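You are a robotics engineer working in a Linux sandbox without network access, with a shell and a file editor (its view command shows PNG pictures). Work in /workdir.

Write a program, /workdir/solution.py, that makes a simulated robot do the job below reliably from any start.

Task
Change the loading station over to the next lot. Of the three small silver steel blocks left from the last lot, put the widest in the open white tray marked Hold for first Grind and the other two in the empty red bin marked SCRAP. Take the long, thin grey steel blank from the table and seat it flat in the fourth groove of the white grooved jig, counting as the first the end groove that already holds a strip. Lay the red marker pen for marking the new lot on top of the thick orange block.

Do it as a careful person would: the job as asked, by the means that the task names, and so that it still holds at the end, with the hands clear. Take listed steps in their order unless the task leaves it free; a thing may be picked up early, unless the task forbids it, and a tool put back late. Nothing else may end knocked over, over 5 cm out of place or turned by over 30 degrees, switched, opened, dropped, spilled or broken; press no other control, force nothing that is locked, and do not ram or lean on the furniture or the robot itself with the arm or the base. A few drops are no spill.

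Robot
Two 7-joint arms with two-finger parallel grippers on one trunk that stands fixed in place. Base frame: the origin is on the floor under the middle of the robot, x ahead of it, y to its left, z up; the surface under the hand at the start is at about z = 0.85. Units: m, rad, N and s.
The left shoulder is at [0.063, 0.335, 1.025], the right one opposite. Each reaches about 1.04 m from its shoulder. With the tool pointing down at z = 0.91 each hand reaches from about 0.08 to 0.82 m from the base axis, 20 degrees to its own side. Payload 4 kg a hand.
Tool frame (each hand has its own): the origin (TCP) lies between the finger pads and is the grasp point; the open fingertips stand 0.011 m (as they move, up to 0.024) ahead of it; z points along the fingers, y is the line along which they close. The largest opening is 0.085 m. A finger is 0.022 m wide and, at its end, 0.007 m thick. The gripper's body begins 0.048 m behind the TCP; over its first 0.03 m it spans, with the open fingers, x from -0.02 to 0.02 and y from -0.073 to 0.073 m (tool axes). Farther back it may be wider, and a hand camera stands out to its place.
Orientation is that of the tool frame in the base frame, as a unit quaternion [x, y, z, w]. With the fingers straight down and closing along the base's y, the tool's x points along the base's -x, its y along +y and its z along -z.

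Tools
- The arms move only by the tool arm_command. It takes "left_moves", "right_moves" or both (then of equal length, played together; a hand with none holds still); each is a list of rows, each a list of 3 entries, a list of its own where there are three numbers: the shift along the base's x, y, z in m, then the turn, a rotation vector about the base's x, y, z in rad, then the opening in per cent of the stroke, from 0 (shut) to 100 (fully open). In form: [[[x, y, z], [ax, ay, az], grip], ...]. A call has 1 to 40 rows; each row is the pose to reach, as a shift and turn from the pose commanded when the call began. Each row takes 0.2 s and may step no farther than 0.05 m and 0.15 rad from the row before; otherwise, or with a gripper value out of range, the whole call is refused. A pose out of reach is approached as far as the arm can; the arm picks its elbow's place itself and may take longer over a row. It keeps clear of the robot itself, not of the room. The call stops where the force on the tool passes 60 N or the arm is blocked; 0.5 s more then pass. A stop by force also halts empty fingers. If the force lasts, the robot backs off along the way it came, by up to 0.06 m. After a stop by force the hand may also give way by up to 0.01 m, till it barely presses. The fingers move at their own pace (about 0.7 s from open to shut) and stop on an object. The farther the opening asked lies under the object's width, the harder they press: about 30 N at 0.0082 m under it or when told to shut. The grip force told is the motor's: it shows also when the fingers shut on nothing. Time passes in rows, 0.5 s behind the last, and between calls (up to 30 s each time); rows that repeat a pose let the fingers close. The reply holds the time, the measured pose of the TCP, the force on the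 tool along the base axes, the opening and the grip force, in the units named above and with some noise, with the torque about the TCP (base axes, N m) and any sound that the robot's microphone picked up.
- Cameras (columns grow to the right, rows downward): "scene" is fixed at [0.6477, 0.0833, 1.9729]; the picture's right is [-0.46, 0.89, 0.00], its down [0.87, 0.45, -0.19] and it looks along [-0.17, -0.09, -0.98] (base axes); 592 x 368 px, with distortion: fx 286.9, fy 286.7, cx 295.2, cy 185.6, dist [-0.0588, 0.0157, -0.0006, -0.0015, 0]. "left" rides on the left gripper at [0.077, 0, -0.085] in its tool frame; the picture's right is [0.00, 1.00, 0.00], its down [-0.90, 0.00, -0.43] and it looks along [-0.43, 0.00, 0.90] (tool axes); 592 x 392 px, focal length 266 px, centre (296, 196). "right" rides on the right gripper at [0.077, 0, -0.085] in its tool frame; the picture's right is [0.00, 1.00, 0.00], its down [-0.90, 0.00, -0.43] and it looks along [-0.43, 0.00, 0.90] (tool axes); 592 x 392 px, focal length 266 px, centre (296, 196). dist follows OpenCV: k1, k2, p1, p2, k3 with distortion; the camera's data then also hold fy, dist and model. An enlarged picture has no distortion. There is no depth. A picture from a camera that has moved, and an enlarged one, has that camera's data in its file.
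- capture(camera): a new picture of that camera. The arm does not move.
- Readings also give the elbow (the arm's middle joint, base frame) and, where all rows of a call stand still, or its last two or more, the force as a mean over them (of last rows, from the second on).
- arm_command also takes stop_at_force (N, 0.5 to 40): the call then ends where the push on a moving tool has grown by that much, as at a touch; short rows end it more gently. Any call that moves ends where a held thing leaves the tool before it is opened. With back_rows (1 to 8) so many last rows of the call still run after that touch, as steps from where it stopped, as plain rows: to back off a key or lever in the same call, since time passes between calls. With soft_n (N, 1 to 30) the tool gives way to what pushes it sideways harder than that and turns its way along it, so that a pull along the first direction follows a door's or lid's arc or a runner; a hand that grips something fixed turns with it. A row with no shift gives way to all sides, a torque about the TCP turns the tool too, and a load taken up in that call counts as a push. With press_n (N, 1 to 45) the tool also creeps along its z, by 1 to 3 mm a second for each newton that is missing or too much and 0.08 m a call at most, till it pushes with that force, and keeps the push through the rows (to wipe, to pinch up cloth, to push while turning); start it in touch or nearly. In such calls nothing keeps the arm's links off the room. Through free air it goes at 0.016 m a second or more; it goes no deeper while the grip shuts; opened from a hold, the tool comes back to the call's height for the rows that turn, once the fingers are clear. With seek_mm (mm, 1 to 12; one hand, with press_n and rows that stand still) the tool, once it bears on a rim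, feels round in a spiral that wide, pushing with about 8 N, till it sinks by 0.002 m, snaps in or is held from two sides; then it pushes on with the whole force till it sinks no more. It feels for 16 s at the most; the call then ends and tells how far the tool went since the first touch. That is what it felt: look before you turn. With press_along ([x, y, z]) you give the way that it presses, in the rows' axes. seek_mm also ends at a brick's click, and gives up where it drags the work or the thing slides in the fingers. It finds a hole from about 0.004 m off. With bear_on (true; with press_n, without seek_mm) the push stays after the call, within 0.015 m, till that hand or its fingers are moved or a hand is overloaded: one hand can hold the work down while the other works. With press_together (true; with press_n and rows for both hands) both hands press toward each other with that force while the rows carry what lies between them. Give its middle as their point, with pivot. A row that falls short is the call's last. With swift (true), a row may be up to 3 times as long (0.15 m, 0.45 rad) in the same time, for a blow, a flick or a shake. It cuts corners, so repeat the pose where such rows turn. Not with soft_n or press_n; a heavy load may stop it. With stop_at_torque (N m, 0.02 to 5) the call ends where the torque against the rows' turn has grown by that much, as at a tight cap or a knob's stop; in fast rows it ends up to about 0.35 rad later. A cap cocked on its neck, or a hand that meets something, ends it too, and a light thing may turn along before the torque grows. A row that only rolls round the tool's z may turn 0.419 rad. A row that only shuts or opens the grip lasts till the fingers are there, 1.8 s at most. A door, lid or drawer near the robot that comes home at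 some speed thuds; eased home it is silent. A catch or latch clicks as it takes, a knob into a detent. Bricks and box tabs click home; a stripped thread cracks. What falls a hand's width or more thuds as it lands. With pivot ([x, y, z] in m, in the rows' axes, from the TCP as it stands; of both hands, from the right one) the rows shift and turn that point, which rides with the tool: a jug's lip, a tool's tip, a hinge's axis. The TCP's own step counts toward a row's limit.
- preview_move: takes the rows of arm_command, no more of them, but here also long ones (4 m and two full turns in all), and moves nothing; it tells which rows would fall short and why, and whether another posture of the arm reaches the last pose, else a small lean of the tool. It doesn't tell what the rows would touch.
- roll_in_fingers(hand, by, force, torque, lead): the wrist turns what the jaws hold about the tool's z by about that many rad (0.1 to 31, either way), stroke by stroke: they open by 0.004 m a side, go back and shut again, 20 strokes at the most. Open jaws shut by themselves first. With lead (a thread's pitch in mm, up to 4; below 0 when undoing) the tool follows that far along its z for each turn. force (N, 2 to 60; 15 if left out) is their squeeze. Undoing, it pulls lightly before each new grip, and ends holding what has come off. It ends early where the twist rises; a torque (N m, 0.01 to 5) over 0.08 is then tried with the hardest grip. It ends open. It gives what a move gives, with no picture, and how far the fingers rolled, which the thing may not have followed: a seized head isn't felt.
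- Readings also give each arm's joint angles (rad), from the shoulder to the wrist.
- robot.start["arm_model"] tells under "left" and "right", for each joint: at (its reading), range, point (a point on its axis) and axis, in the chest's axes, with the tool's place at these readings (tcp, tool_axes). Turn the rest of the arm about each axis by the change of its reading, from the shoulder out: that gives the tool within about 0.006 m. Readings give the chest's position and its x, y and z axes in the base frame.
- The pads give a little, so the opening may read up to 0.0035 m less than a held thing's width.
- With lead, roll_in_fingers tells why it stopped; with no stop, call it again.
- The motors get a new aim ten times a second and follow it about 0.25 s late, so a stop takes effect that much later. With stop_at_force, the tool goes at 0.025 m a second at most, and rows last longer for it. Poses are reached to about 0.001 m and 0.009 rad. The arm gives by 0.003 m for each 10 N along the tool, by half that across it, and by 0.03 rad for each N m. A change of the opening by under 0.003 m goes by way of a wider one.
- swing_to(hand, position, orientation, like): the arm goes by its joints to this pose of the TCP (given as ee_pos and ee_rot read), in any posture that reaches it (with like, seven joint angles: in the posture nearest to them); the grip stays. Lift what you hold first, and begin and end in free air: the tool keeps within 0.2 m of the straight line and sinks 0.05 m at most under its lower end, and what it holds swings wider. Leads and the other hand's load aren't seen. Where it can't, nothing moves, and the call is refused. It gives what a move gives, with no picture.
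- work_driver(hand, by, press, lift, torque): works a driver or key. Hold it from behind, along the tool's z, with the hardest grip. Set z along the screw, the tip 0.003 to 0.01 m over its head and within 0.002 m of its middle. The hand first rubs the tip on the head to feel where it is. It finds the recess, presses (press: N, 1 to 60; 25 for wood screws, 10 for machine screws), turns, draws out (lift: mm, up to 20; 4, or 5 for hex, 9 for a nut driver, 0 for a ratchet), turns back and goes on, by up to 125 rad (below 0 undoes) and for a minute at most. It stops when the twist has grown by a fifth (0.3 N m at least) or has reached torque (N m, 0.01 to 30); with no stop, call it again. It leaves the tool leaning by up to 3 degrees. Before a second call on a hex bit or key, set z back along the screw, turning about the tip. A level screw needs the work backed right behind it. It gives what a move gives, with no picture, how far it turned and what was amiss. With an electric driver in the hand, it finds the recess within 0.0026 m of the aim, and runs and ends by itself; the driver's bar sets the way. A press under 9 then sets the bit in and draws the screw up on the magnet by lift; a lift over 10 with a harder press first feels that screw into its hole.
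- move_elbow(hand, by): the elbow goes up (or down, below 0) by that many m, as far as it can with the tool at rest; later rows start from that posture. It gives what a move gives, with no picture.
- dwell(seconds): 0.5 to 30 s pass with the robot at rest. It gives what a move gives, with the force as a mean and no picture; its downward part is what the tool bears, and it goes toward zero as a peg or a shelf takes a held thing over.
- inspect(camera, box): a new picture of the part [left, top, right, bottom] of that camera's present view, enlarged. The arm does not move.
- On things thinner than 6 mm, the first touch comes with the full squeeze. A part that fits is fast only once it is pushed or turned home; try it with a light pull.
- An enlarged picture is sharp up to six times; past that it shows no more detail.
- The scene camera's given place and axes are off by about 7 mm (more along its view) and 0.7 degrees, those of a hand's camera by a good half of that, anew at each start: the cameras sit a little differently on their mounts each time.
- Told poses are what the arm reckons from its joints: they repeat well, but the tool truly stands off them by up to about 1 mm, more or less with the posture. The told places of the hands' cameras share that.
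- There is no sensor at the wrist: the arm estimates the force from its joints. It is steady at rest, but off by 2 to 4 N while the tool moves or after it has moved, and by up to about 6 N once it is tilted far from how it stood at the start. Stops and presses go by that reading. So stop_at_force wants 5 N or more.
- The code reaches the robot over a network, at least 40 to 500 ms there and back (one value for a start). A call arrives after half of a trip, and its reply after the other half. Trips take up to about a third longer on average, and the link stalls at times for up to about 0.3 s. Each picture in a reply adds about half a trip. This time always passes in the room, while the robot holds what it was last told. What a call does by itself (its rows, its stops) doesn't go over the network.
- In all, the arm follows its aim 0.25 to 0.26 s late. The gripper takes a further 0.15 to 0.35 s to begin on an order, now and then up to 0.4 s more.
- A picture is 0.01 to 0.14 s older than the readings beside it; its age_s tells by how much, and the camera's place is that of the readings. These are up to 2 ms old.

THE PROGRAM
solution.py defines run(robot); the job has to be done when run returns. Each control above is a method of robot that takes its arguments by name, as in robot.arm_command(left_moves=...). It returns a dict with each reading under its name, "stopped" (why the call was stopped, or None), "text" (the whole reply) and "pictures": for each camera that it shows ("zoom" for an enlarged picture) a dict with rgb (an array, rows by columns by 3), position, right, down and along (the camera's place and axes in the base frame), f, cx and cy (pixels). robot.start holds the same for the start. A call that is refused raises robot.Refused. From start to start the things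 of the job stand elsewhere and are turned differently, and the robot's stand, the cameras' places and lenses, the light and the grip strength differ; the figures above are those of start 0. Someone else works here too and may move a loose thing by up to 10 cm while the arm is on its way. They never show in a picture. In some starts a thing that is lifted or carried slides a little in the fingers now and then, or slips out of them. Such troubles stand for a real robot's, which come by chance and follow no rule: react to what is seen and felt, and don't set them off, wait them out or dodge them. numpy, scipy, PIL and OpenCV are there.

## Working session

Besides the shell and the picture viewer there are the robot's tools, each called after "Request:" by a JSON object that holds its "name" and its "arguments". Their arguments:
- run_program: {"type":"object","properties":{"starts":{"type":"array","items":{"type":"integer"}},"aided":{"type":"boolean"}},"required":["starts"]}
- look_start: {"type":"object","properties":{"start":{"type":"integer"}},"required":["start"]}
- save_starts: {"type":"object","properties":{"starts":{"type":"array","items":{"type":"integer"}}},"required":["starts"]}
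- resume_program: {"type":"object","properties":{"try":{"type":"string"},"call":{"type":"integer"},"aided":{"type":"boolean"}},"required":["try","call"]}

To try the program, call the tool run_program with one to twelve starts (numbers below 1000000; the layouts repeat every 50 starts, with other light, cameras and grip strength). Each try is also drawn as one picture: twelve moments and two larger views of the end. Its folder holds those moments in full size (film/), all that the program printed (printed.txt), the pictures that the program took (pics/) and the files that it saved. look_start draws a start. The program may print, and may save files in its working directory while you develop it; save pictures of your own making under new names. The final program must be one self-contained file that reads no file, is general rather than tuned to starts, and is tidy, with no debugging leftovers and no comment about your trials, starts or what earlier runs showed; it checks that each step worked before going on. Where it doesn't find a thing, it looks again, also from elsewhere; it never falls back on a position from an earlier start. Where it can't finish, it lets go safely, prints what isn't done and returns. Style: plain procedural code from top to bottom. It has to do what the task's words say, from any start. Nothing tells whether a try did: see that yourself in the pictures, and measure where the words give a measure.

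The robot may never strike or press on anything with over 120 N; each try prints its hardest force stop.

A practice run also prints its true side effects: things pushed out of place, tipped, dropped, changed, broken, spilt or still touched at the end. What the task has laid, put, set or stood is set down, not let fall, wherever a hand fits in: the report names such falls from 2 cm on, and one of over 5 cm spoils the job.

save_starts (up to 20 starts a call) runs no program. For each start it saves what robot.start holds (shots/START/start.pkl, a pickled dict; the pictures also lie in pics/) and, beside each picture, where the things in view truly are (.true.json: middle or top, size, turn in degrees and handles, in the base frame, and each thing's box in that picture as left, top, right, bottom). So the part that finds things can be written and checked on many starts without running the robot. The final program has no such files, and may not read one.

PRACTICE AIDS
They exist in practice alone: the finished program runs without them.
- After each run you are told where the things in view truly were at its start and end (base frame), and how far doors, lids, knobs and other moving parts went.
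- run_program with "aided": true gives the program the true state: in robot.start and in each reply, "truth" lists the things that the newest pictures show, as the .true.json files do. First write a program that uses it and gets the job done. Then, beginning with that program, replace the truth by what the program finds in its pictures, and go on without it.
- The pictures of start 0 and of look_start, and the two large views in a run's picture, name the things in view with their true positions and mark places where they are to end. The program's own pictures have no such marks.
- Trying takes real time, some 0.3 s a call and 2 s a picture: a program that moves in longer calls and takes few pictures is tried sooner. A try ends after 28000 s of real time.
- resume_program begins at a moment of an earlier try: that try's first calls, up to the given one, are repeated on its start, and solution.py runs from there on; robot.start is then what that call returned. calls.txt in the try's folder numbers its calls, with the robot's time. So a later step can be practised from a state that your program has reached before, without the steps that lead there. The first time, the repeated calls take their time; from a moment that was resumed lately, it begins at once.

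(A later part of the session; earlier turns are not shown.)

Request:
{"name": "run_program", "arguments": {"starts": [40,41,42,43,44,45,46,47,48,49]}}

```text
start 40: the program ran to its end; ended at 385 s after 143 calls; force stops 0; side effects: none; picture: runs/062_start40/film.png
truly, at the start (base frame, m): gauge block middle [0.286, -0.088, 0.854], turned 71.0 degrees; scrap bin middle [0.66, -0.261, 0.907], turned 0.0 degrees; gauge block middle [0.28, -0.156, 0.854], turned -14.0 degrees; gauge block middle [0.558, 0.172, 0.854], turned -76.0 degrees; parts tray middle [0.774, 0.232, 0.876], turned -90.0 degrees; steel blank middle [0.36, -0.142, 0.851], turned 92.0 degrees; fourth jig groove top [0.486, -0.186, 0.9], turned -90.0 degrees; marker pen middle [0.441, 0.205, 0.859], turned 37.0 degrees; stop block middle [0.509, -0.009, 0.875], turned -90.0 degrees; loading jig middle [0.486, -0.206, 0.878], turned -90.0 degrees; ground strip middle [0.486, -0.08, 0.902], turned 0.0 degrees; plastic guide middle [0.42, -0.493, 0.86], turned -91.0 degrees; plastic spacer middle [0.407, -0.511, 0.86], turned -91.0 degrees; plastic spacer middle [0.418, -0.519, 0.862], turned -95.0 degrees; plastic spacer middle [0.41, -0.519, 0.86], turned -91.0 degrees; plastic spacer middle [0.415, -0.527, 0.86], turned -91.0 degrees
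truly, at the end (base frame, m): gauge block middle [0.661, -0.263, 0.858], turned 0.0 degrees; scrap bin middle [0.66, -0.261, 0.907], turned 0.0 degrees; gauge block middle [0.66, -0.303, 0.858], turned 180.0 degrees; gauge block middle [0.743, 0.233, 0.858], turned 0.0 degrees; parts tray middle [0.774, 0.232, 0.876], turned -90.0 degrees; steel blank middle [0.486, -0.186, 0.902], turned -180.0 degrees; fourth jig groove top [0.486, -0.186, 0.9], turned -90.0 degrees; marker pen middle [0.509, -0.002, 0.909], turned 0.0 degrees; stop block middle [0.509, -0.009, 0.875], turned -90.0 degrees; acrylic frame middle [0.418, -0.662, 0.854], turned -92.0 degrees; plastic guide middle [0.42, -0.595, 0.86], turned -92.0 degrees; plastic spacer middle [0.416, -0.542, 0.86], turned -91.0 degrees; microfibre cloth middle [0.441, 0.569, 0.853], its own corners [[0.267, 0.73, 0.853], [0.282, 0.406, 0.854], [0.605, 0.415, 0.853], [0.59, 0.738, 0.855]], 100% lying open; plastic spacer middle [0.406, -0.534, 0.862], turned -95.0 degrees; plastic spacer middle [0.407, -0.534, 0.86], turned -91.0 degrees; plastic spacer middle [0.415, -0.527, 0.86], turned -91.0 degrees
truly, parts that move: line two start button slides from 0 (shut) to 4 (open) mm: -0 at the start, -0 to -0 on the way, -0 at the end; line one start button slides from 0 (shut) to 4 (open) mm: -0 at the start, -0 to -0 on the way, -0 at the end

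start 41: the program ran to its end; ended at 310 s after 144 calls; force stops 0; side effects: none; picture: runs/062_start41/film.png
truly, at the start (base frame, m): gauge block middle [0.368, -0.11, 0.854], turned -164.0 degrees; scrap bin middle [0.766, -0.197, 0.909], turned 172.0 degrees; gauge block middle [0.348, -0.155, 0.854], turned 114.0 degrees; gauge block middle [0.649, 0.219, 0.854], turned 174.0 degrees; parts tray middle [0.824, 0.282, 0.876], turned -90.0 degrees; steel blank middle [0.56, 0.132, 0.851], turned -179.0 degrees; fourth jig groove top [0.536, -0.136, 0.9], turned -90.0 degrees; marker pen middle [0.468, 0.218, 0.859], turned 14.0 degrees; stop block middle [0.559, 0.041, 0.875], turned -90.0 degrees; ground strip middle [0.536, -0.029, 0.902], turned 0.0 degrees; loading jig middle [0.536, -0.155, 0.878], turned -90.0 degrees
truly, at the end (base frame, m): scrap bin middle [0.766, -0.197, 0.909], turned 172.0 degrees; gauge block middle [0.75, -0.255, 0.869], turned 172.0 degrees; gauge block middle [0.822, 0.281, 0.858], turned 180.0 degrees; parts tray middle [0.824, 0.282, 0.876], turned -90.0 degrees; steel blank middle [0.537, -0.136, 0.902], turned 0.0 degrees; fourth jig groove top [0.536, -0.136, 0.9], turned -90.0 degrees; marker pen middle [0.558, 0.047, 0.909], turned 0.0 degrees; stop block middle [0.559, 0.041, 0.875], turned -90.0 degrees; acrylic frame middle [0.468, -0.612, 0.854], turned -92.0 degrees; microfibre cloth middle [0.491, 0.619, 0.853], its own corners [[0.317, 0.78, 0.853], [0.332, 0.456, 0.854], [0.655, 0.465, 0.853], [0.64, 0.788, 0.855]], 100% lying open; plastic guide middle [0.47, -0.545, 0.86], turned -92.0 degrees; plastic spacer middle [0.466, -0.492, 0.86], turned -91.0 degrees; plastic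 spacer middle [0.456, -0.484, 0.862], turned -94.0 degrees; plastic spacer middle [0.457, -0.484, 0.86], turned -91.0 degrees; plastic spacer middle [0.465, -0.477, 0.86], turned -91.0 degrees; plastic spacer middle [0.46, -0.469, 0.86], turned -91.0 degrees
truly, parts that move: line two start button slides from 0 (shut) to 4 (open) mm: -0 at the start, -0 to -0 on the way, -0 at the end; line two direction switch turns from -45 (shut) to 45 (open) degrees: 0 at the start, 0 to 0 on the way, 0 at the end

start 42: the program ran to its end; ended at 390 s after 160 calls; force stops 0; side effects: none; picture: runs/062_start42/film.png
truly, at the start (base frame, m): gauge block middle [0.232, -0.095, 0.854], turned -142.0 degrees; scrap bin middle [0.671, -0.273, 0.909], turned -176.0 degrees; gauge block middle [0.232, -0.251, 0.854], turned -143.0 degrees; gauge block middle [0.514, 0.199, 0.854], turned -160.0 degrees; parts tray middle [0.724, 0.232, 0.876], turned -90.0 degrees; steel blank middle [0.277, 0.144, 0.851], turned -109.0 degrees; fourth jig groove top [0.436, -0.186, 0.9], turned -90.0 degrees; marker pen middle [0.39, 0.183, 0.859], turned 155.0 degrees; stop block middle [0.459, -0.009, 0.875], turned -90.0 degrees; loading jig middle [0.436, -0.205, 0.878], turned -90.0 degrees; ground strip middle [0.436, -0.079, 0.902], turned 0.0 degrees; line two start button middle [0.773, -0.232, 0.982], slid to -0.0 (shut 0.0, open 0.004); plastic guide middle [0.37, -0.493, 0.86], turned -91.0 degrees; plastic spacer middle [0.358, -0.511, 0.86], turned -91.0 degrees; plastic spacer middle [0.368, -0.519, 0.862], turned -94.0 degrees; plastic spacer middle [0.36, -0.519, 0.86], turned -91.0 degrees
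truly, at the end (base frame, m): gauge block middle [0.663, -0.212, 0.86], turned -6.0 degrees; scrap bin middle [0.671, -0.273, 0.909], turned -176.0 degrees; gauge block middle [0.674, -0.25, 0.86], turned -7.0 degrees; gauge block middle [0.704, 0.232, 0.858], turned 0.0 degrees; parts tray middle [0.724, 0.232, 0.876], turned -90.0 degrees; steel blank middle [0.436, -0.186, 0.902], turned 180.0 degrees; fourth jig groove top [0.436, -0.186, 0.9], turned -90.0 degrees; marker pen middle [0.457, 0.003, 0.909], turned -180.0 degrees; stop block middle [0.459, -0.009, 0.875], turned -90.0 degrees; acrylic frame middle [0.368, -0.662, 0.854], turned -92.0 degrees; plastic guide middle [0.37, -0.595, 0.86], turned -92.0 degrees; microfibre cloth middle [0.391, 0.569, 0.853], its own corners [[0.217, 0.73, 0.853], [0.232, 0.406, 0.854], [0.555, 0.415, 0.853], [0.54, 0.738, 0.855]], 100% lying open; plastic spacer middle [0.366, -0.542, 0.86], turned -91.0 degrees; plastic spacer middle [0.356, -0.534, 0.862], turned -94.0 degrees; plastic spacer middle [0.357, -0.534, 0.86], turned -91.0 degrees; plastic spacer middle [0.365, -0.527, 0.86], turned -91.0 degrees
truly, parts that move: line two start button slides from 0 (shut) to 4 (open) mm: -0 at the start, -0 to -0 on the way, -0 at the end; line two direction switch turns from -45 (shut) to 45 (open) degrees: 0 at the start, 0 to 0 on the way, 0 at the end

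start 43: the program ran to its end; ended at 587 s after 231 calls; force stops 0; side effects: none; picture: runs/062_start43/film.png
truly, at the start (base frame, m): gauge block middle [0.342, -0.224, 0.854], turned 179.0 degrees; scrap bin middle [0.66, -0.311, 0.907], turned 0.0 degrees; gauge block middle [0.298, -0.439, 0.854], turned 178.0 degrees; gauge block middle [0.55, 0.1, 0.854], turned 0.0 degrees; parts tray middle [0.733, 0.189, 0.876], turned 167.0 degrees; steel blank middle [0.336, -0.08, 0.851], turned -81.0 degrees; fourth jig groove top [0.486, -0.236, 0.9], turned -90.0 degrees; marker pen middle [0.352, 0.062, 0.859], turned -150.0 degrees; stop block middle [0.509, -0.059, 0.875], turned -90.0 degrees; loading jig middle [0.486, -0.255, 0.878], turned -90.0 degrees; ground strip middle [0.486, -0.129, 0.902], turned 0.0 degrees; plastic guide middle [0.42, -0.543, 0.86], turned -91.0 degrees; plastic spacer middle [0.408, -0.561, 0.86], turned -91.0 degrees; plastic spacer middle [0.418, -0.569, 0.862], turned -94.0 degrees; plastic spacer middle [0.41, -0.569, 0.86], turned -91.0 degrees; plastic spacer middle [0.415, -0.577, 0.86], turned -91.0 degrees
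truly, at the end (base frame, m): gauge block middle [0.66, -0.351, 0.858], turned -1.0 degrees; scrap bin middle [0.661, -0.311, 0.907], turned 0.0 degrees; gauge block middle [0.661, -0.312, 0.858], turned 180.0 degrees; gauge block middle [0.694, 0.197, 0.858], turned 77.0 degrees; parts tray middle [0.733, 0.189, 0.876], turned 167.0 degrees; steel blank middle [0.487, -0.236, 0.902], turned 0.0 degrees; fourth jig groove top [0.486, -0.236, 0.9], turned -90.0 degrees; marker pen middle [0.352, 0.062, 0.859], turned -150.0 degrees; stop block middle [0.509, -0.059, 0.875], turned -90.0 degrees; plastic guide middle [0.42, -0.645, 0.86], turned -92.0 degrees; plastic spacer middle [0.406, -0.584, 0.862], turned -94.0 degrees; plastic spacer middle [0.416, -0.592, 0.86], turned -91.0 degrees; plastic spacer middle [0.407, -0.584, 0.86], turned -91.0 degrees; plastic spacer middle [0.415, -0.577, 0.86], turned -91.0 degrees; acrylic frame middle [0.418, -0.712, 0.854], turned -92.0 degrees; plastic spacer middle [0.418, -0.569, 0.862], turned -94.0 degrees
truly, parts that move: line two start button slides from 0 (shut) to 4 (open) mm: -0 at the start, -0 to -0 on the way, -0 at the end; line two direction switch turns from -45 (shut) to 45 (open) degrees: 0 at the start, 0 to 0 on the way, 0 at the end
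Not done: lay the marker on the orange block (found no marker).

start 44: the program ran to its end; ended at 317 s after 137 calls; force stops 0; side effects: none; picture: runs/062_start44/film.png
truly, at the start (base frame, m): gauge block middle [0.344, -0.199, 0.854], turned 149.0 degrees; scrap bin middle [0.727, -0.287, 0.907], turned 0.0 degrees; gauge block middle [0.342, -0.337, 0.854], turned 94.0 degrees; gauge block middle [0.651, 0.157, 0.854], turned -146.0 degrees; parts tray middle [0.814, 0.197, 0.876], turned -108.0 degrees; steel blank middle [0.433, 0.026, 0.851], turned 8.0 degrees; fourth jig groove top [0.536, -0.236, 0.9], turned -90.0 degrees; marker pen middle [0.355, 0.112, 0.859], turned 40.0 degrees; stop block middle [0.559, -0.059, 0.875], turned -90.0 degrees; ground strip middle [0.536, -0.129, 0.902], turned 0.0 degrees; loading jig middle [0.536, -0.255, 0.878], turned -90.0 degrees
truly, at the end (base frame, m): gauge block middle [0.735, -0.248, 0.858], turned 168.0 degrees; scrap bin middle [0.727, -0.287, 0.907], turned 0.0 degrees; gauge block middle [0.733, -0.288, 0.858], turned 169.0 degrees; gauge block middle [0.816, 0.197, 0.858], turned -19.0 degrees; parts tray middle [0.814, 0.197, 0.876], turned -108.0 degrees; steel blank middle [0.536, -0.236, 0.902], turned 0.0 degrees; fourth jig groove top [0.536, -0.236, 0.9], turned -90.0 degrees; marker pen middle [0.56, -0.052, 0.909], turned 1.0 degrees; stop block middle [0.559, -0.059, 0.875], turned -90.0 degrees; plastic guide middle [0.47, -0.645, 0.86], turned -92.0 degrees; plastic spacer middle [0.456, -0.584, 0.862], turned -94.0 degrees; plastic spacer middle [0.457, -0.584, 0.86], turned -91.0 degrees; plastic spacer middle [0.466, -0.592, 0.86], turned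 -91.0 degrees; plastic spacer middle [0.465, -0.577, 0.86], turned -91.0 degrees; plastic spacer middle [0.46, -0.569, 0.86], turned -91.0 degrees; acrylic frame middle [0.468, -0.712, 0.854], turned -92.0 degrees
truly, parts that move: line two start button slides from 0 (shut) to 4 (open) mm: -0 at the start, -0 to -0 on the way, -0 at the end; line two direction switch turns from -45 (shut) to 45 (open) degrees: 0 at the start, 0 to 0 on the way, 0 at the end

start 45: the program ran to its end; ended at 369 s after 136 calls; force stops 0; side effects: none; picture: runs/062_start45/film.png
truly, at the start (base frame, m): gauge block middle [0.304, -0.182, 0.854], turned 82.0 degrees; scrap bin middle [0.61, -0.261, 0.907], turned 0.0 degrees; gauge block middle [0.263, -0.235, 0.854], turned -131.0 degrees; gauge block middle [0.496, 0.192, 0.854], turned 7.0 degrees; parts tray middle [0.669, 0.227, 0.876], turned 7.0 degrees; steel blank middle [0.27, 0.01, 0.851], turned 0.0 degrees; fourth jig groove top [0.436, -0.186, 0.9], turned -90.0 degrees; marker pen middle [0.322, 0.199, 0.859], turned -87.0 degrees; stop block middle [0.459, -0.009, 0.875], turned -90.0 degrees; ground strip middle [0.436, -0.08, 0.902], turned 0.0 degrees; loading jig middle [0.436, -0.206, 0.878], turned -90.0 degrees
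truly, at the end (base frame, m): gauge block middle [0.619, -0.262, 0.858], turned 89.0 degrees; scrap bin middle [0.61, -0.261, 0.907], turned 0.0 degrees; gauge block middle [0.61, -0.302, 0.858], turned 180.0 degrees; gauge block middle [0.668, 0.226, 0.858], turned 7.0 degrees; parts tray middle [0.669, 0.227, 0.876], turned 7.0 degrees; steel blank middle [0.437, -0.186, 0.902], turned 0.0 degrees; fourth jig groove top [0.436, -0.186, 0.9], turned -90.0 degrees; marker pen middle [0.459, -0.001, 0.909], turned -1.0 degrees; stop block middle [0.459, -0.009, 0.875], turned -90.0 degrees; acrylic frame middle [0.368, -0.662, 0.854], turned -92.0 degrees; plastic guide middle [0.37, -0.595, 0.86], turned -92.0 degrees; microfibre cloth middle [0.391, 0.569, 0.853], its own corners [[0.217, 0.73, 0.853], [0.232, 0.406, 0.854], [0.555, 0.415, 0.853], [0.54, 0.738, 0.855]], 100% lying open; plastic spacer middle [0.366, -0.542, 0.86], turned -91.0 degrees; plastic spacer middle [0.356, -0.534, 0.862], turned -95.0 degrees; plastic spacer middle [0.357, -0.534, 0.86], turned -91.0 degrees; plastic spacer middle [0.365, -0.527, 0.86], turned -91.0 degrees
truly, parts that move: line two start button slides from 0 (shut) to 4 (open) mm: -0 at the start, -0 to -0 on the way, -0 at the end; line one start button slides from 0 (shut) to 4 (open) mm: -0 at the start, -0 to -0 on the way, -0 at the end; line two direction switch turns from -45 (shut) to 45 (open) degrees: 0 at the start, 0 to 0 on the way, 0 at the end

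start 46: the program ran to its end; ended at 352 s after 134 calls; force stops 0; side effects: none; picture: runs/062_start46/film.png
truly, at the start (base frame, m): gauge block middle [0.356, -0.16, 0.854], turned -24.0 degrees; scrap bin middle [0.66, -0.261, 0.907], turned 0.0 degrees; gauge block middle [0.305, -0.237, 0.854], turned 136.0 degrees; gauge block middle [0.569, 0.141, 0.854], turned 107.0 degrees; parts tray middle [0.781, 0.265, 0.876], turned 87.0 degrees; steel blank middle [0.285, -0.018, 0.851], turned -100.0 degrees; fourth jig groove top [0.486, -0.186, 0.9], turned -90.0 degrees; marker pen middle [0.39, 0.199, 0.859], turned -73.0 degrees; stop block middle [0.509, -0.009, 0.875], turned -90.0 degrees; loading jig middle [0.486, -0.206, 0.878], turned -90.0 degrees; ground strip middle [0.486, -0.08, 0.902], turned 0.0 degrees; plastic guide middle [0.42, -0.493, 0.86], turned -91.0 degrees; plastic spacer middle [0.407, -0.511, 0.86], turned -91.0 degrees; plastic spacer middle [0.418, -0.519, 0.862], turned -95.0 degrees; plastic spacer middle [0.41, -0.519, 0.86], turned -91.0 degrees; line two start button middle [0.823, -0.232, 0.982], slid to -0.0 (shut 0.0, open 0.004)
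truly, at the end (base frame, m): gauge block middle [0.674, -0.263, 0.858], turned -11.0 degrees; scrap bin middle [0.661, -0.261, 0.907], turned 0.0 degrees; gauge block middle [0.66, -0.302, 0.858], turned 0.0 degrees; gauge block middle [0.775, 0.266, 0.858], turned 87.0 degrees; parts tray middle [0.781, 0.265, 0.876], turned 87.0 degrees; steel blank middle [0.487, -0.186, 0.902], turned -180.0 degrees; fourth jig groove top [0.486, -0.186, 0.9], turned -90.0 degrees; marker pen middle [0.509, -0.002, 0.909], turned 0.0 degrees; stop block middle [0.509, -0.009, 0.875], turned -90.0 degrees; acrylic frame middle [0.418, -0.662, 0.854], turned -92.0 degrees; plastic guide middle [0.42, -0.595, 0.86], turned -92.0 degrees; plastic spacer middle [0.416, -0.542, 0.86], turned -91.0 degrees; plastic spacer middle [0.406, -0.534, 0.862], turned -95.0 degrees; microfibre cloth middle [0.441, 0.569, 0.853], its own corners [[0.267, 0.73, 0.853], [0.282, 0.406, 0.854], [0.605, 0.415, 0.853], [0.59, 0.738, 0.855]], 100% lying open; plastic spacer middle [0.407, -0.534, 0.86], turned -91.0 degrees; plastic spacer middle [0.415, -0.527, 0.86], turned -91.0 degrees
truly, parts that move: line two start button slides from 0 (shut) to 4 (open) mm: -0 at the start, -0 to -0 on the way, -0 at the end; line two direction switch turns from -45 (shut) to 45 (open) degrees: 0 at the start, 0 to 0 on the way, 0 at the end; line one start button slides from 0 (shut) to 4 (open) mm: -0 at the start, -0 to -0 on the way, -0 at the end

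start 47: the program ran to its end; ended at 345 s after 159 calls; force stops 0; side effects: none; picture: runs/062_start47/film.png
truly, at the start (base frame, m): gauge block middle [0.268, -0.143, 0.854], turned -136.0 degrees; scrap bin middle [0.61, -0.261, 0.907], turned 0.0 degrees; gauge block middle [0.27, -0.246, 0.854], turned 3.0 degrees; gauge block middle [0.532, 0.176, 0.854], turned 107.0 degrees; parts tray middle [0.742, 0.204, 0.876], turned 89.0 degrees; steel blank middle [0.228, 0.142, 0.851], turned -113.0 degrees; fourth jig groove top [0.436, -0.186, 0.9], turned -90.0 degrees; marker pen middle [0.377, 0.136, 0.859], turned -152.0 degrees; stop block middle [0.459, -0.009, 0.875], turned -90.0 degrees; loading jig middle [0.436, -0.205, 0.878], turned -90.0 degrees; ground strip middle [0.436, -0.079, 0.902], turned 0.0 degrees; line two start button middle [0.773, -0.232, 0.982], slid to -0.0 (shut 0.0, open 0.004); plastic guide middle [0.37, -0.493, 0.86], turned -91.0 degrees; plastic spacer middle [0.358, -0.511, 0.86], turned -91.0 degrees; plastic spacer middle [0.368, -0.519, 0.862], turned -94.0 degrees; plastic spacer middle [0.36, -0.519, 0.86], turned -91.0 degrees
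truly, at the end (base frame, m): gauge block middle [0.61, -0.303, 0.858], turned -180.0 degrees; scrap bin middle [0.61, -0.261, 0.907], turned 0.0 degrees; gauge block middle [0.602, -0.203, 0.858], turned 0.0 degrees; gauge block middle [0.703, 0.206, 0.858], turned 178.0 degrees; parts tray middle [0.742, 0.204, 0.876], turned 89.0 degrees; steel blank middle [0.437, -0.186, 0.902], turned 180.0 degrees; fourth jig groove top [0.436, -0.186, 0.9], turned -90.0 degrees; marker pen middle [0.456, 0.0, 0.909], turned 0.0 degrees; stop block middle [0.459, -0.009, 0.875], turned -90.0 degrees; acrylic frame middle [0.368, -0.662, 0.854], turned -92.0 degrees; plastic guide middle [0.37, -0.595, 0.86], turned -92.0 degrees; microfibre cloth middle [0.391, 0.569, 0.853], its own corners [[0.217, 0.73, 0.853], [0.232, 0.406, 0.854], [0.555, 0.415, 0.853], [0.54, 0.738, 0.855]], 100% lying open; plastic spacer middle [0.366, -0.542, 0.86], turned -91.0 degrees; plastic spacer middle [0.356, -0.534, 0.862], turned -94.0 degrees; plastic spacer middle [0.357, -0.534, 0.86], turned -91.0 degrees; plastic spacer middle [0.365, -0.527, 0.86], turned -91.0 degrees
truly, parts that move: line two start button slides from 0 (shut) to 4 (open) mm: -0 at the start, -0 to -0 on the way, -0 at the end; line two direction switch turns from -45 (shut) to 45 (open) degrees: 0 at the start, 0 to 0 on the way, 0 at the end

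start 48: the program ran to its end; ended at 339 s after 137 calls; force stops 0; side effects: none; picture: runs/062_start48/film.png
truly, at the start (base frame, m): gauge block middle [0.244, -0.194, 0.854], turned 1.0 degrees; scrap bin middle [0.61, -0.311, 0.907], turned 0.0 degrees; gauge block middle [0.251, -0.362, 0.854], turned -121.0 degrees; gauge block middle [0.486, 0.129, 0.854], turned -11.0 degrees; parts tray middle [0.734, 0.21, 0.876], turned 84.0 degrees; steel blank middle [0.218, -0.078, 0.851], turned 97.0 degrees; fourth jig groove top [0.436, -0.236, 0.9], turned -90.0 degrees; marker pen middle [0.305, 0.089, 0.859], turned -172.0 degrees; stop block middle [0.459, -0.059, 0.875], turned -90.0 degrees; ground strip middle [0.436, -0.13, 0.902], turned 0.0 degrees; loading jig middle [0.436, -0.256, 0.878], turned -90.0 degrees
truly, at the end (base frame, m): scrap bin middle [0.61, -0.311, 0.907], turned 0.0 degrees; gauge block middle [0.619, -0.314, 0.858], turned -12.0 degrees; gauge block middle [0.733, 0.212, 0.858], turned 84.0 degrees; parts tray middle [0.734, 0.21, 0.876], turned 84.0 degrees; steel blank middle [0.436, -0.236, 0.902], turned 0.0 degrees; fourth jig groove top [0.436, -0.236, 0.9], turned -90.0 degrees; marker pen middle [0.46, -0.05, 0.909], turned 180.0 degrees; stop block middle [0.459, -0.059, 0.875], turned -90.0 degrees; plastic guide middle [0.37, -0.645, 0.86], turned -92.0 degrees; plastic spacer middle [0.366, -0.592, 0.86], turned -91.0 degrees; plastic spacer middle [0.356, -0.584, 0.862], turned -95.0 degrees; plastic spacer middle [0.357, -0.584, 0.86], turned -91.0 degrees; plastic spacer middle [0.365, -0.577, 0.86], turned -91.0 degrees; plastic spacer middle [0.368, -0.569, 0.862], turned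 -95.0 degrees; acrylic frame middle [0.368, -0.712, 0.854], turned -92.0 degrees; plastic spacer middle [0.36, -0.569, 0.86], turned -91.0 degrees
truly, parts that move: line two start button slides from 0 (shut) to 4 (open) mm: -0 at the start, -0 to -0 on the way, -0 at the end; line one start button slides from 0 (shut) to 4 (open) mm: -0 at the start, -0 to -0 on the way, -0 at the end; line two direction switch turns from -45 (shut) to 45 (open) degrees: 0 at the start, 0 to 0 on the way, 0 at the end

start 49: the program ran to its end; ended at 319 s after 139 calls; force stops 0; side effects: none; picture: runs/062_start49/film.png
truly, at the start (base frame, m): gauge block middle [0.294, -0.271, 0.854], turned -111.0 degrees; scrap bin middle [0.656, -0.316, 0.909], turned -10.0 degrees; gauge block middle [0.288, -0.424, 0.854], turned 173.0 degrees; gauge block middle [0.544, 0.097, 0.854], turned -170.0 degrees; parts tray middle [0.683, 0.183, 0.876], turned -88.0 degrees; steel blank middle [0.292, -0.089, 0.851], turned 104.0 degrees; fourth jig groove top [0.436, -0.236, 0.9], turned -90.0 degrees; marker pen middle [0.275, 0.069, 0.859], turned -15.0 degrees; stop block middle [0.459, -0.059, 0.875], turned -90.0 degrees; loading jig middle [0.436, -0.256, 0.878], turned -90.0 degrees; ground strip middle [0.436, -0.13, 0.902], turned 0.0 degrees; plastic guide middle [0.37, -0.543, 0.86], turned -91.0 degrees; line two start button middle [0.773, -0.282, 0.982], slid to -0.0 (shut 0.0, open 0.004); plastic spacer middle [0.357, -0.561, 0.86], turned -91.0 degrees; plastic spacer middle [0.368, -0.569, 0.862], turned -95.0 degrees; plastic spacer middle [0.36, -0.569, 0.86], turned -91.0 degrees
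truly, at the end (base frame, m): gauge block middle [0.659, -0.276, 0.86], turned -98.0 degrees; scrap bin middle [0.656, -0.316, 0.909], turned -10.0 degrees; gauge block middle [0.647, -0.356, 0.86], turned 170.0 degrees; gauge block middle [0.678, 0.185, 0.858], turned -88.0 degrees; parts tray middle [0.683, 0.183, 0.876], turned -88.0 degrees; steel blank middle [0.436, -0.236, 0.902], turned -180.0 degrees; fourth jig groove top [0.436, -0.236, 0.9], turned -90.0 degrees; marker pen middle [0.459, -0.052, 0.909], turned -1.0 degrees; stop block middle [0.459, -0.059, 0.875], turned -90.0 degrees; plastic guide middle [0.37, -0.645, 0.86], turned -92.0 degrees; plastic spacer middle [0.366, -0.592, 0.86], turned -91.0 degrees; plastic spacer middle [0.356, -0.584, 0.862], turned -95.0 degrees; plastic spacer middle [0.357, -0.584, 0.86], turned -91.0 degrees; acrylic frame middle [0.368, -0.712, 0.854], turned -92.0 degrees; plastic spacer middle [0.365, -0.577, 0.86], turned -91.0 degrees; plastic spacer middle [0.368, -0.569, 0.862], turned -95.0 degrees
truly, parts that move: line two start button slides from 0 (shut) to 4 (open) mm: -0 at the start, -0 to -0 on the way, -0 at the end; line one start button slides from 0 (shut) to 4 (open) mm: -0 at the start, -0 to -0 on the way, -0 at the end; line two direction switch turns from -45 (shut) to 45 (open) degrees: 0 at the start, 0 to 0 on the way, 0 at the end; line one direction switch turns from -45 (shut) to 45 (open) degrees: 0 at the start, 0 to 0 on the way, 0 at the end
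```

```bash
cd /workdir && for s in 43 41 48; do ls runs/062_start$s/pics | grep png | sed 's/.png//; s/_/ /; s/left/l/; s/right/r/; s/zoom/z/' | tr -d ' ' | tr '\n' ' '; echo; done; sed -n 1,6p runs/062_start43/calls.txt | cut -c1-200
```

```text
000l 000r 000scene 001r 008l 011l 016r 019r 021r 024r 026r 029r 031r 032r 036l 039l 042l 044z 055l 063l 067r 070z 080r 088r 091r 093z 103r 111r 115l 119z 129r 131r 140z 144l 147z 153r 156r 160l 163z 169r 172r 175l 179z 184r 187r 191l 194z 196z 199z 202l 206r 211l 215r 217z 220l 224r 226r 229l 233z 235z 237z 239z 242l 246r 249l 253z 255r 257z 259z 261z 264l 268r 270r 272z 
000l 000r 000scene 001r 005l 008l 012r 015r 017r 020r 022r 025r 027r 031l 032l 035l 038l 041z 051l 053l 055l 064l 069r 071z 081r 084r 087r 095r 098r 100z 110r 112r 115r 123r 127l 129z 140l 142l 150z 153l 155z 160l 165l 174z 
000l 000r 000scene 001r 005l 008l 012r 015r 017r 020r 022r 025r 027r 028r 036l 038l 041l 043z 054l 062l 066r 069z 079r 087r 090r 092z 102r 110r 114l 118z 128r 130r 139z 143l 146z 152r 156r 166z 
1 0.1 s capture
2 7.7 s arm_command
3 10.6 s swing_to
4 13.0 s arm_command
5 16.3 s arm_command
6 16.4 s capture
```

```bash
cd /workdir; ls; ls runs/062_start43 runs/062_start43/pics | head -150; cat runs/062_start43/printed.txt
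```

```text
__pycache__
build.sh
cal.py
cand_blank.pkl
cand_block.pkl
cand_marker.pkl
chk.py
crop.py
d_drop.py
d_force.py
d_glare.py
d_jig.py
d_mis.py
d_shim.py
d_spy.py
d_tell.py
e1.py
e2.py
e3.py
e4.py
e5.py
e6.py
ends.pkl
ev.py
ev2.py
ev3.py
ev4.py
ev5.py
ev6.py
ex.py
expo.py
g1.txt
g2.py
g2.txt
g3.py
gate.pkl
grid.py
held.pkl
j39.pkl
jigcases.pkl
layouts.pkl
lib0.py
mont.py
old
ov.py
p_arm.py
p_find.py
p_fit.py
p_job.py
p_shapes.py
p_vision.py
pics
plain.py
rep.sh
runs
say.txt
shots
show.py
shows.py
sol_old.py
solution.py
start0
sub.py
t1.py
t10.py
t11.py
t12.py
t13.py
t14.py
t15.py
t16.py
t17.py
t18.py
t19.py
t2.py
t20.py
t21.py
t22.py
t23.py
t24.py
t25.py
t26.py
t27.py
t28.py
t29.py
t3.py
t30.py
t31.py
t32.py
t33.py
t34.py
t35.py
t36.py
t37.py
t38.py
t39.py
t4.py
t40.py
t5.py
t6.py
t7.py
t9.py
t_b.py
t_gain.py
t_mech.py
tab.py
util.py
vis0.py
runs/062_start43:
calls.txt
film
film.png
pics
printed.txt
solution.py

runs/062_start43/pics:
000_left.json
000_left.png
000_right.json
000_right.png
000_scene.json
000_scene.png
001_right.json
001_right.png
008_left.json
008_left.png
011_left.json
011_left.png
016_right.json
016_right.png
019_right.json
019_right.png
021_right.json
021_right.png
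024_right.json
024_right.png
026_right.json
026_right.png
029_right.json
029_right.png
031_right.json
031_right.png
032_right.json
032_right.png
036_left.json
036_left.png
039_left.json
039_left.png
042_left.json
042_left.png
044_zoom.json
044_zoom.png
055_left.json
055_left.png
063_left.json
063_left.png
067_right.json
067_right.png
070_zoom.json
070_zoom.png
080_right.json
080_right.png
088_right.json
088_right.png
091_right.json
091_right.png
093_zoom.json
093_zoom.png
103_right.json
103_right.png
111_right.json
111_right.png
115_left.json
115_left.png
119_zoom.json
119_zoom.png
129_right.json
129_right.png
131_right.json
131_right.png
140_zoom.json
140_zoom.png
144_left.json
144_left.png
147_zoom.json
147_zoom.png
153_right.json
153_right.png
156_right.json
156_right.png
160_left.json
160_left.png
163_zoom.json
163_zoom.png
169_right.json
169_right.png
172_right.json
172_right.png
175_left.json
175_left.png
179_zoom.json
179_zoom.png
184_right.json
184_right.png
187_right.json
187_right.png
191_left.json
191_left.png
194_zoom.json
194_zoom.png
196_zoom.json
196_zoom.png
199_zoom.json
199_zoom.png
202_left.json
202_left.png
206_right.json
206_right.png
211_left.json
211_left.png
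215_right.json
215_right.png
217_zoom.json
217_zoom.png
220_left.json
220_left.png
224_right.json
224_right.png
226_right.json
226_right.png
229_left.json
229_left.png
233_zoom.json
233_zoom.png
235_zoom.json
235_zoom.png
237_zoom.json
237_zoom.png
239_zoom.json
239_zoom.png
242_left.json
242_left.png
246_right.json
246_right.png
249_left.json
249_left.png
253_zoom.json
253_zoom.png
255_right.json
255_right.png
257_zoom.json
257_zoom.png
259_zoom.json
259_zoom.png
261_zoom.json
261_zoom.png
264_left.json
Not done: lay the marker on the orange block (found no marker).
```

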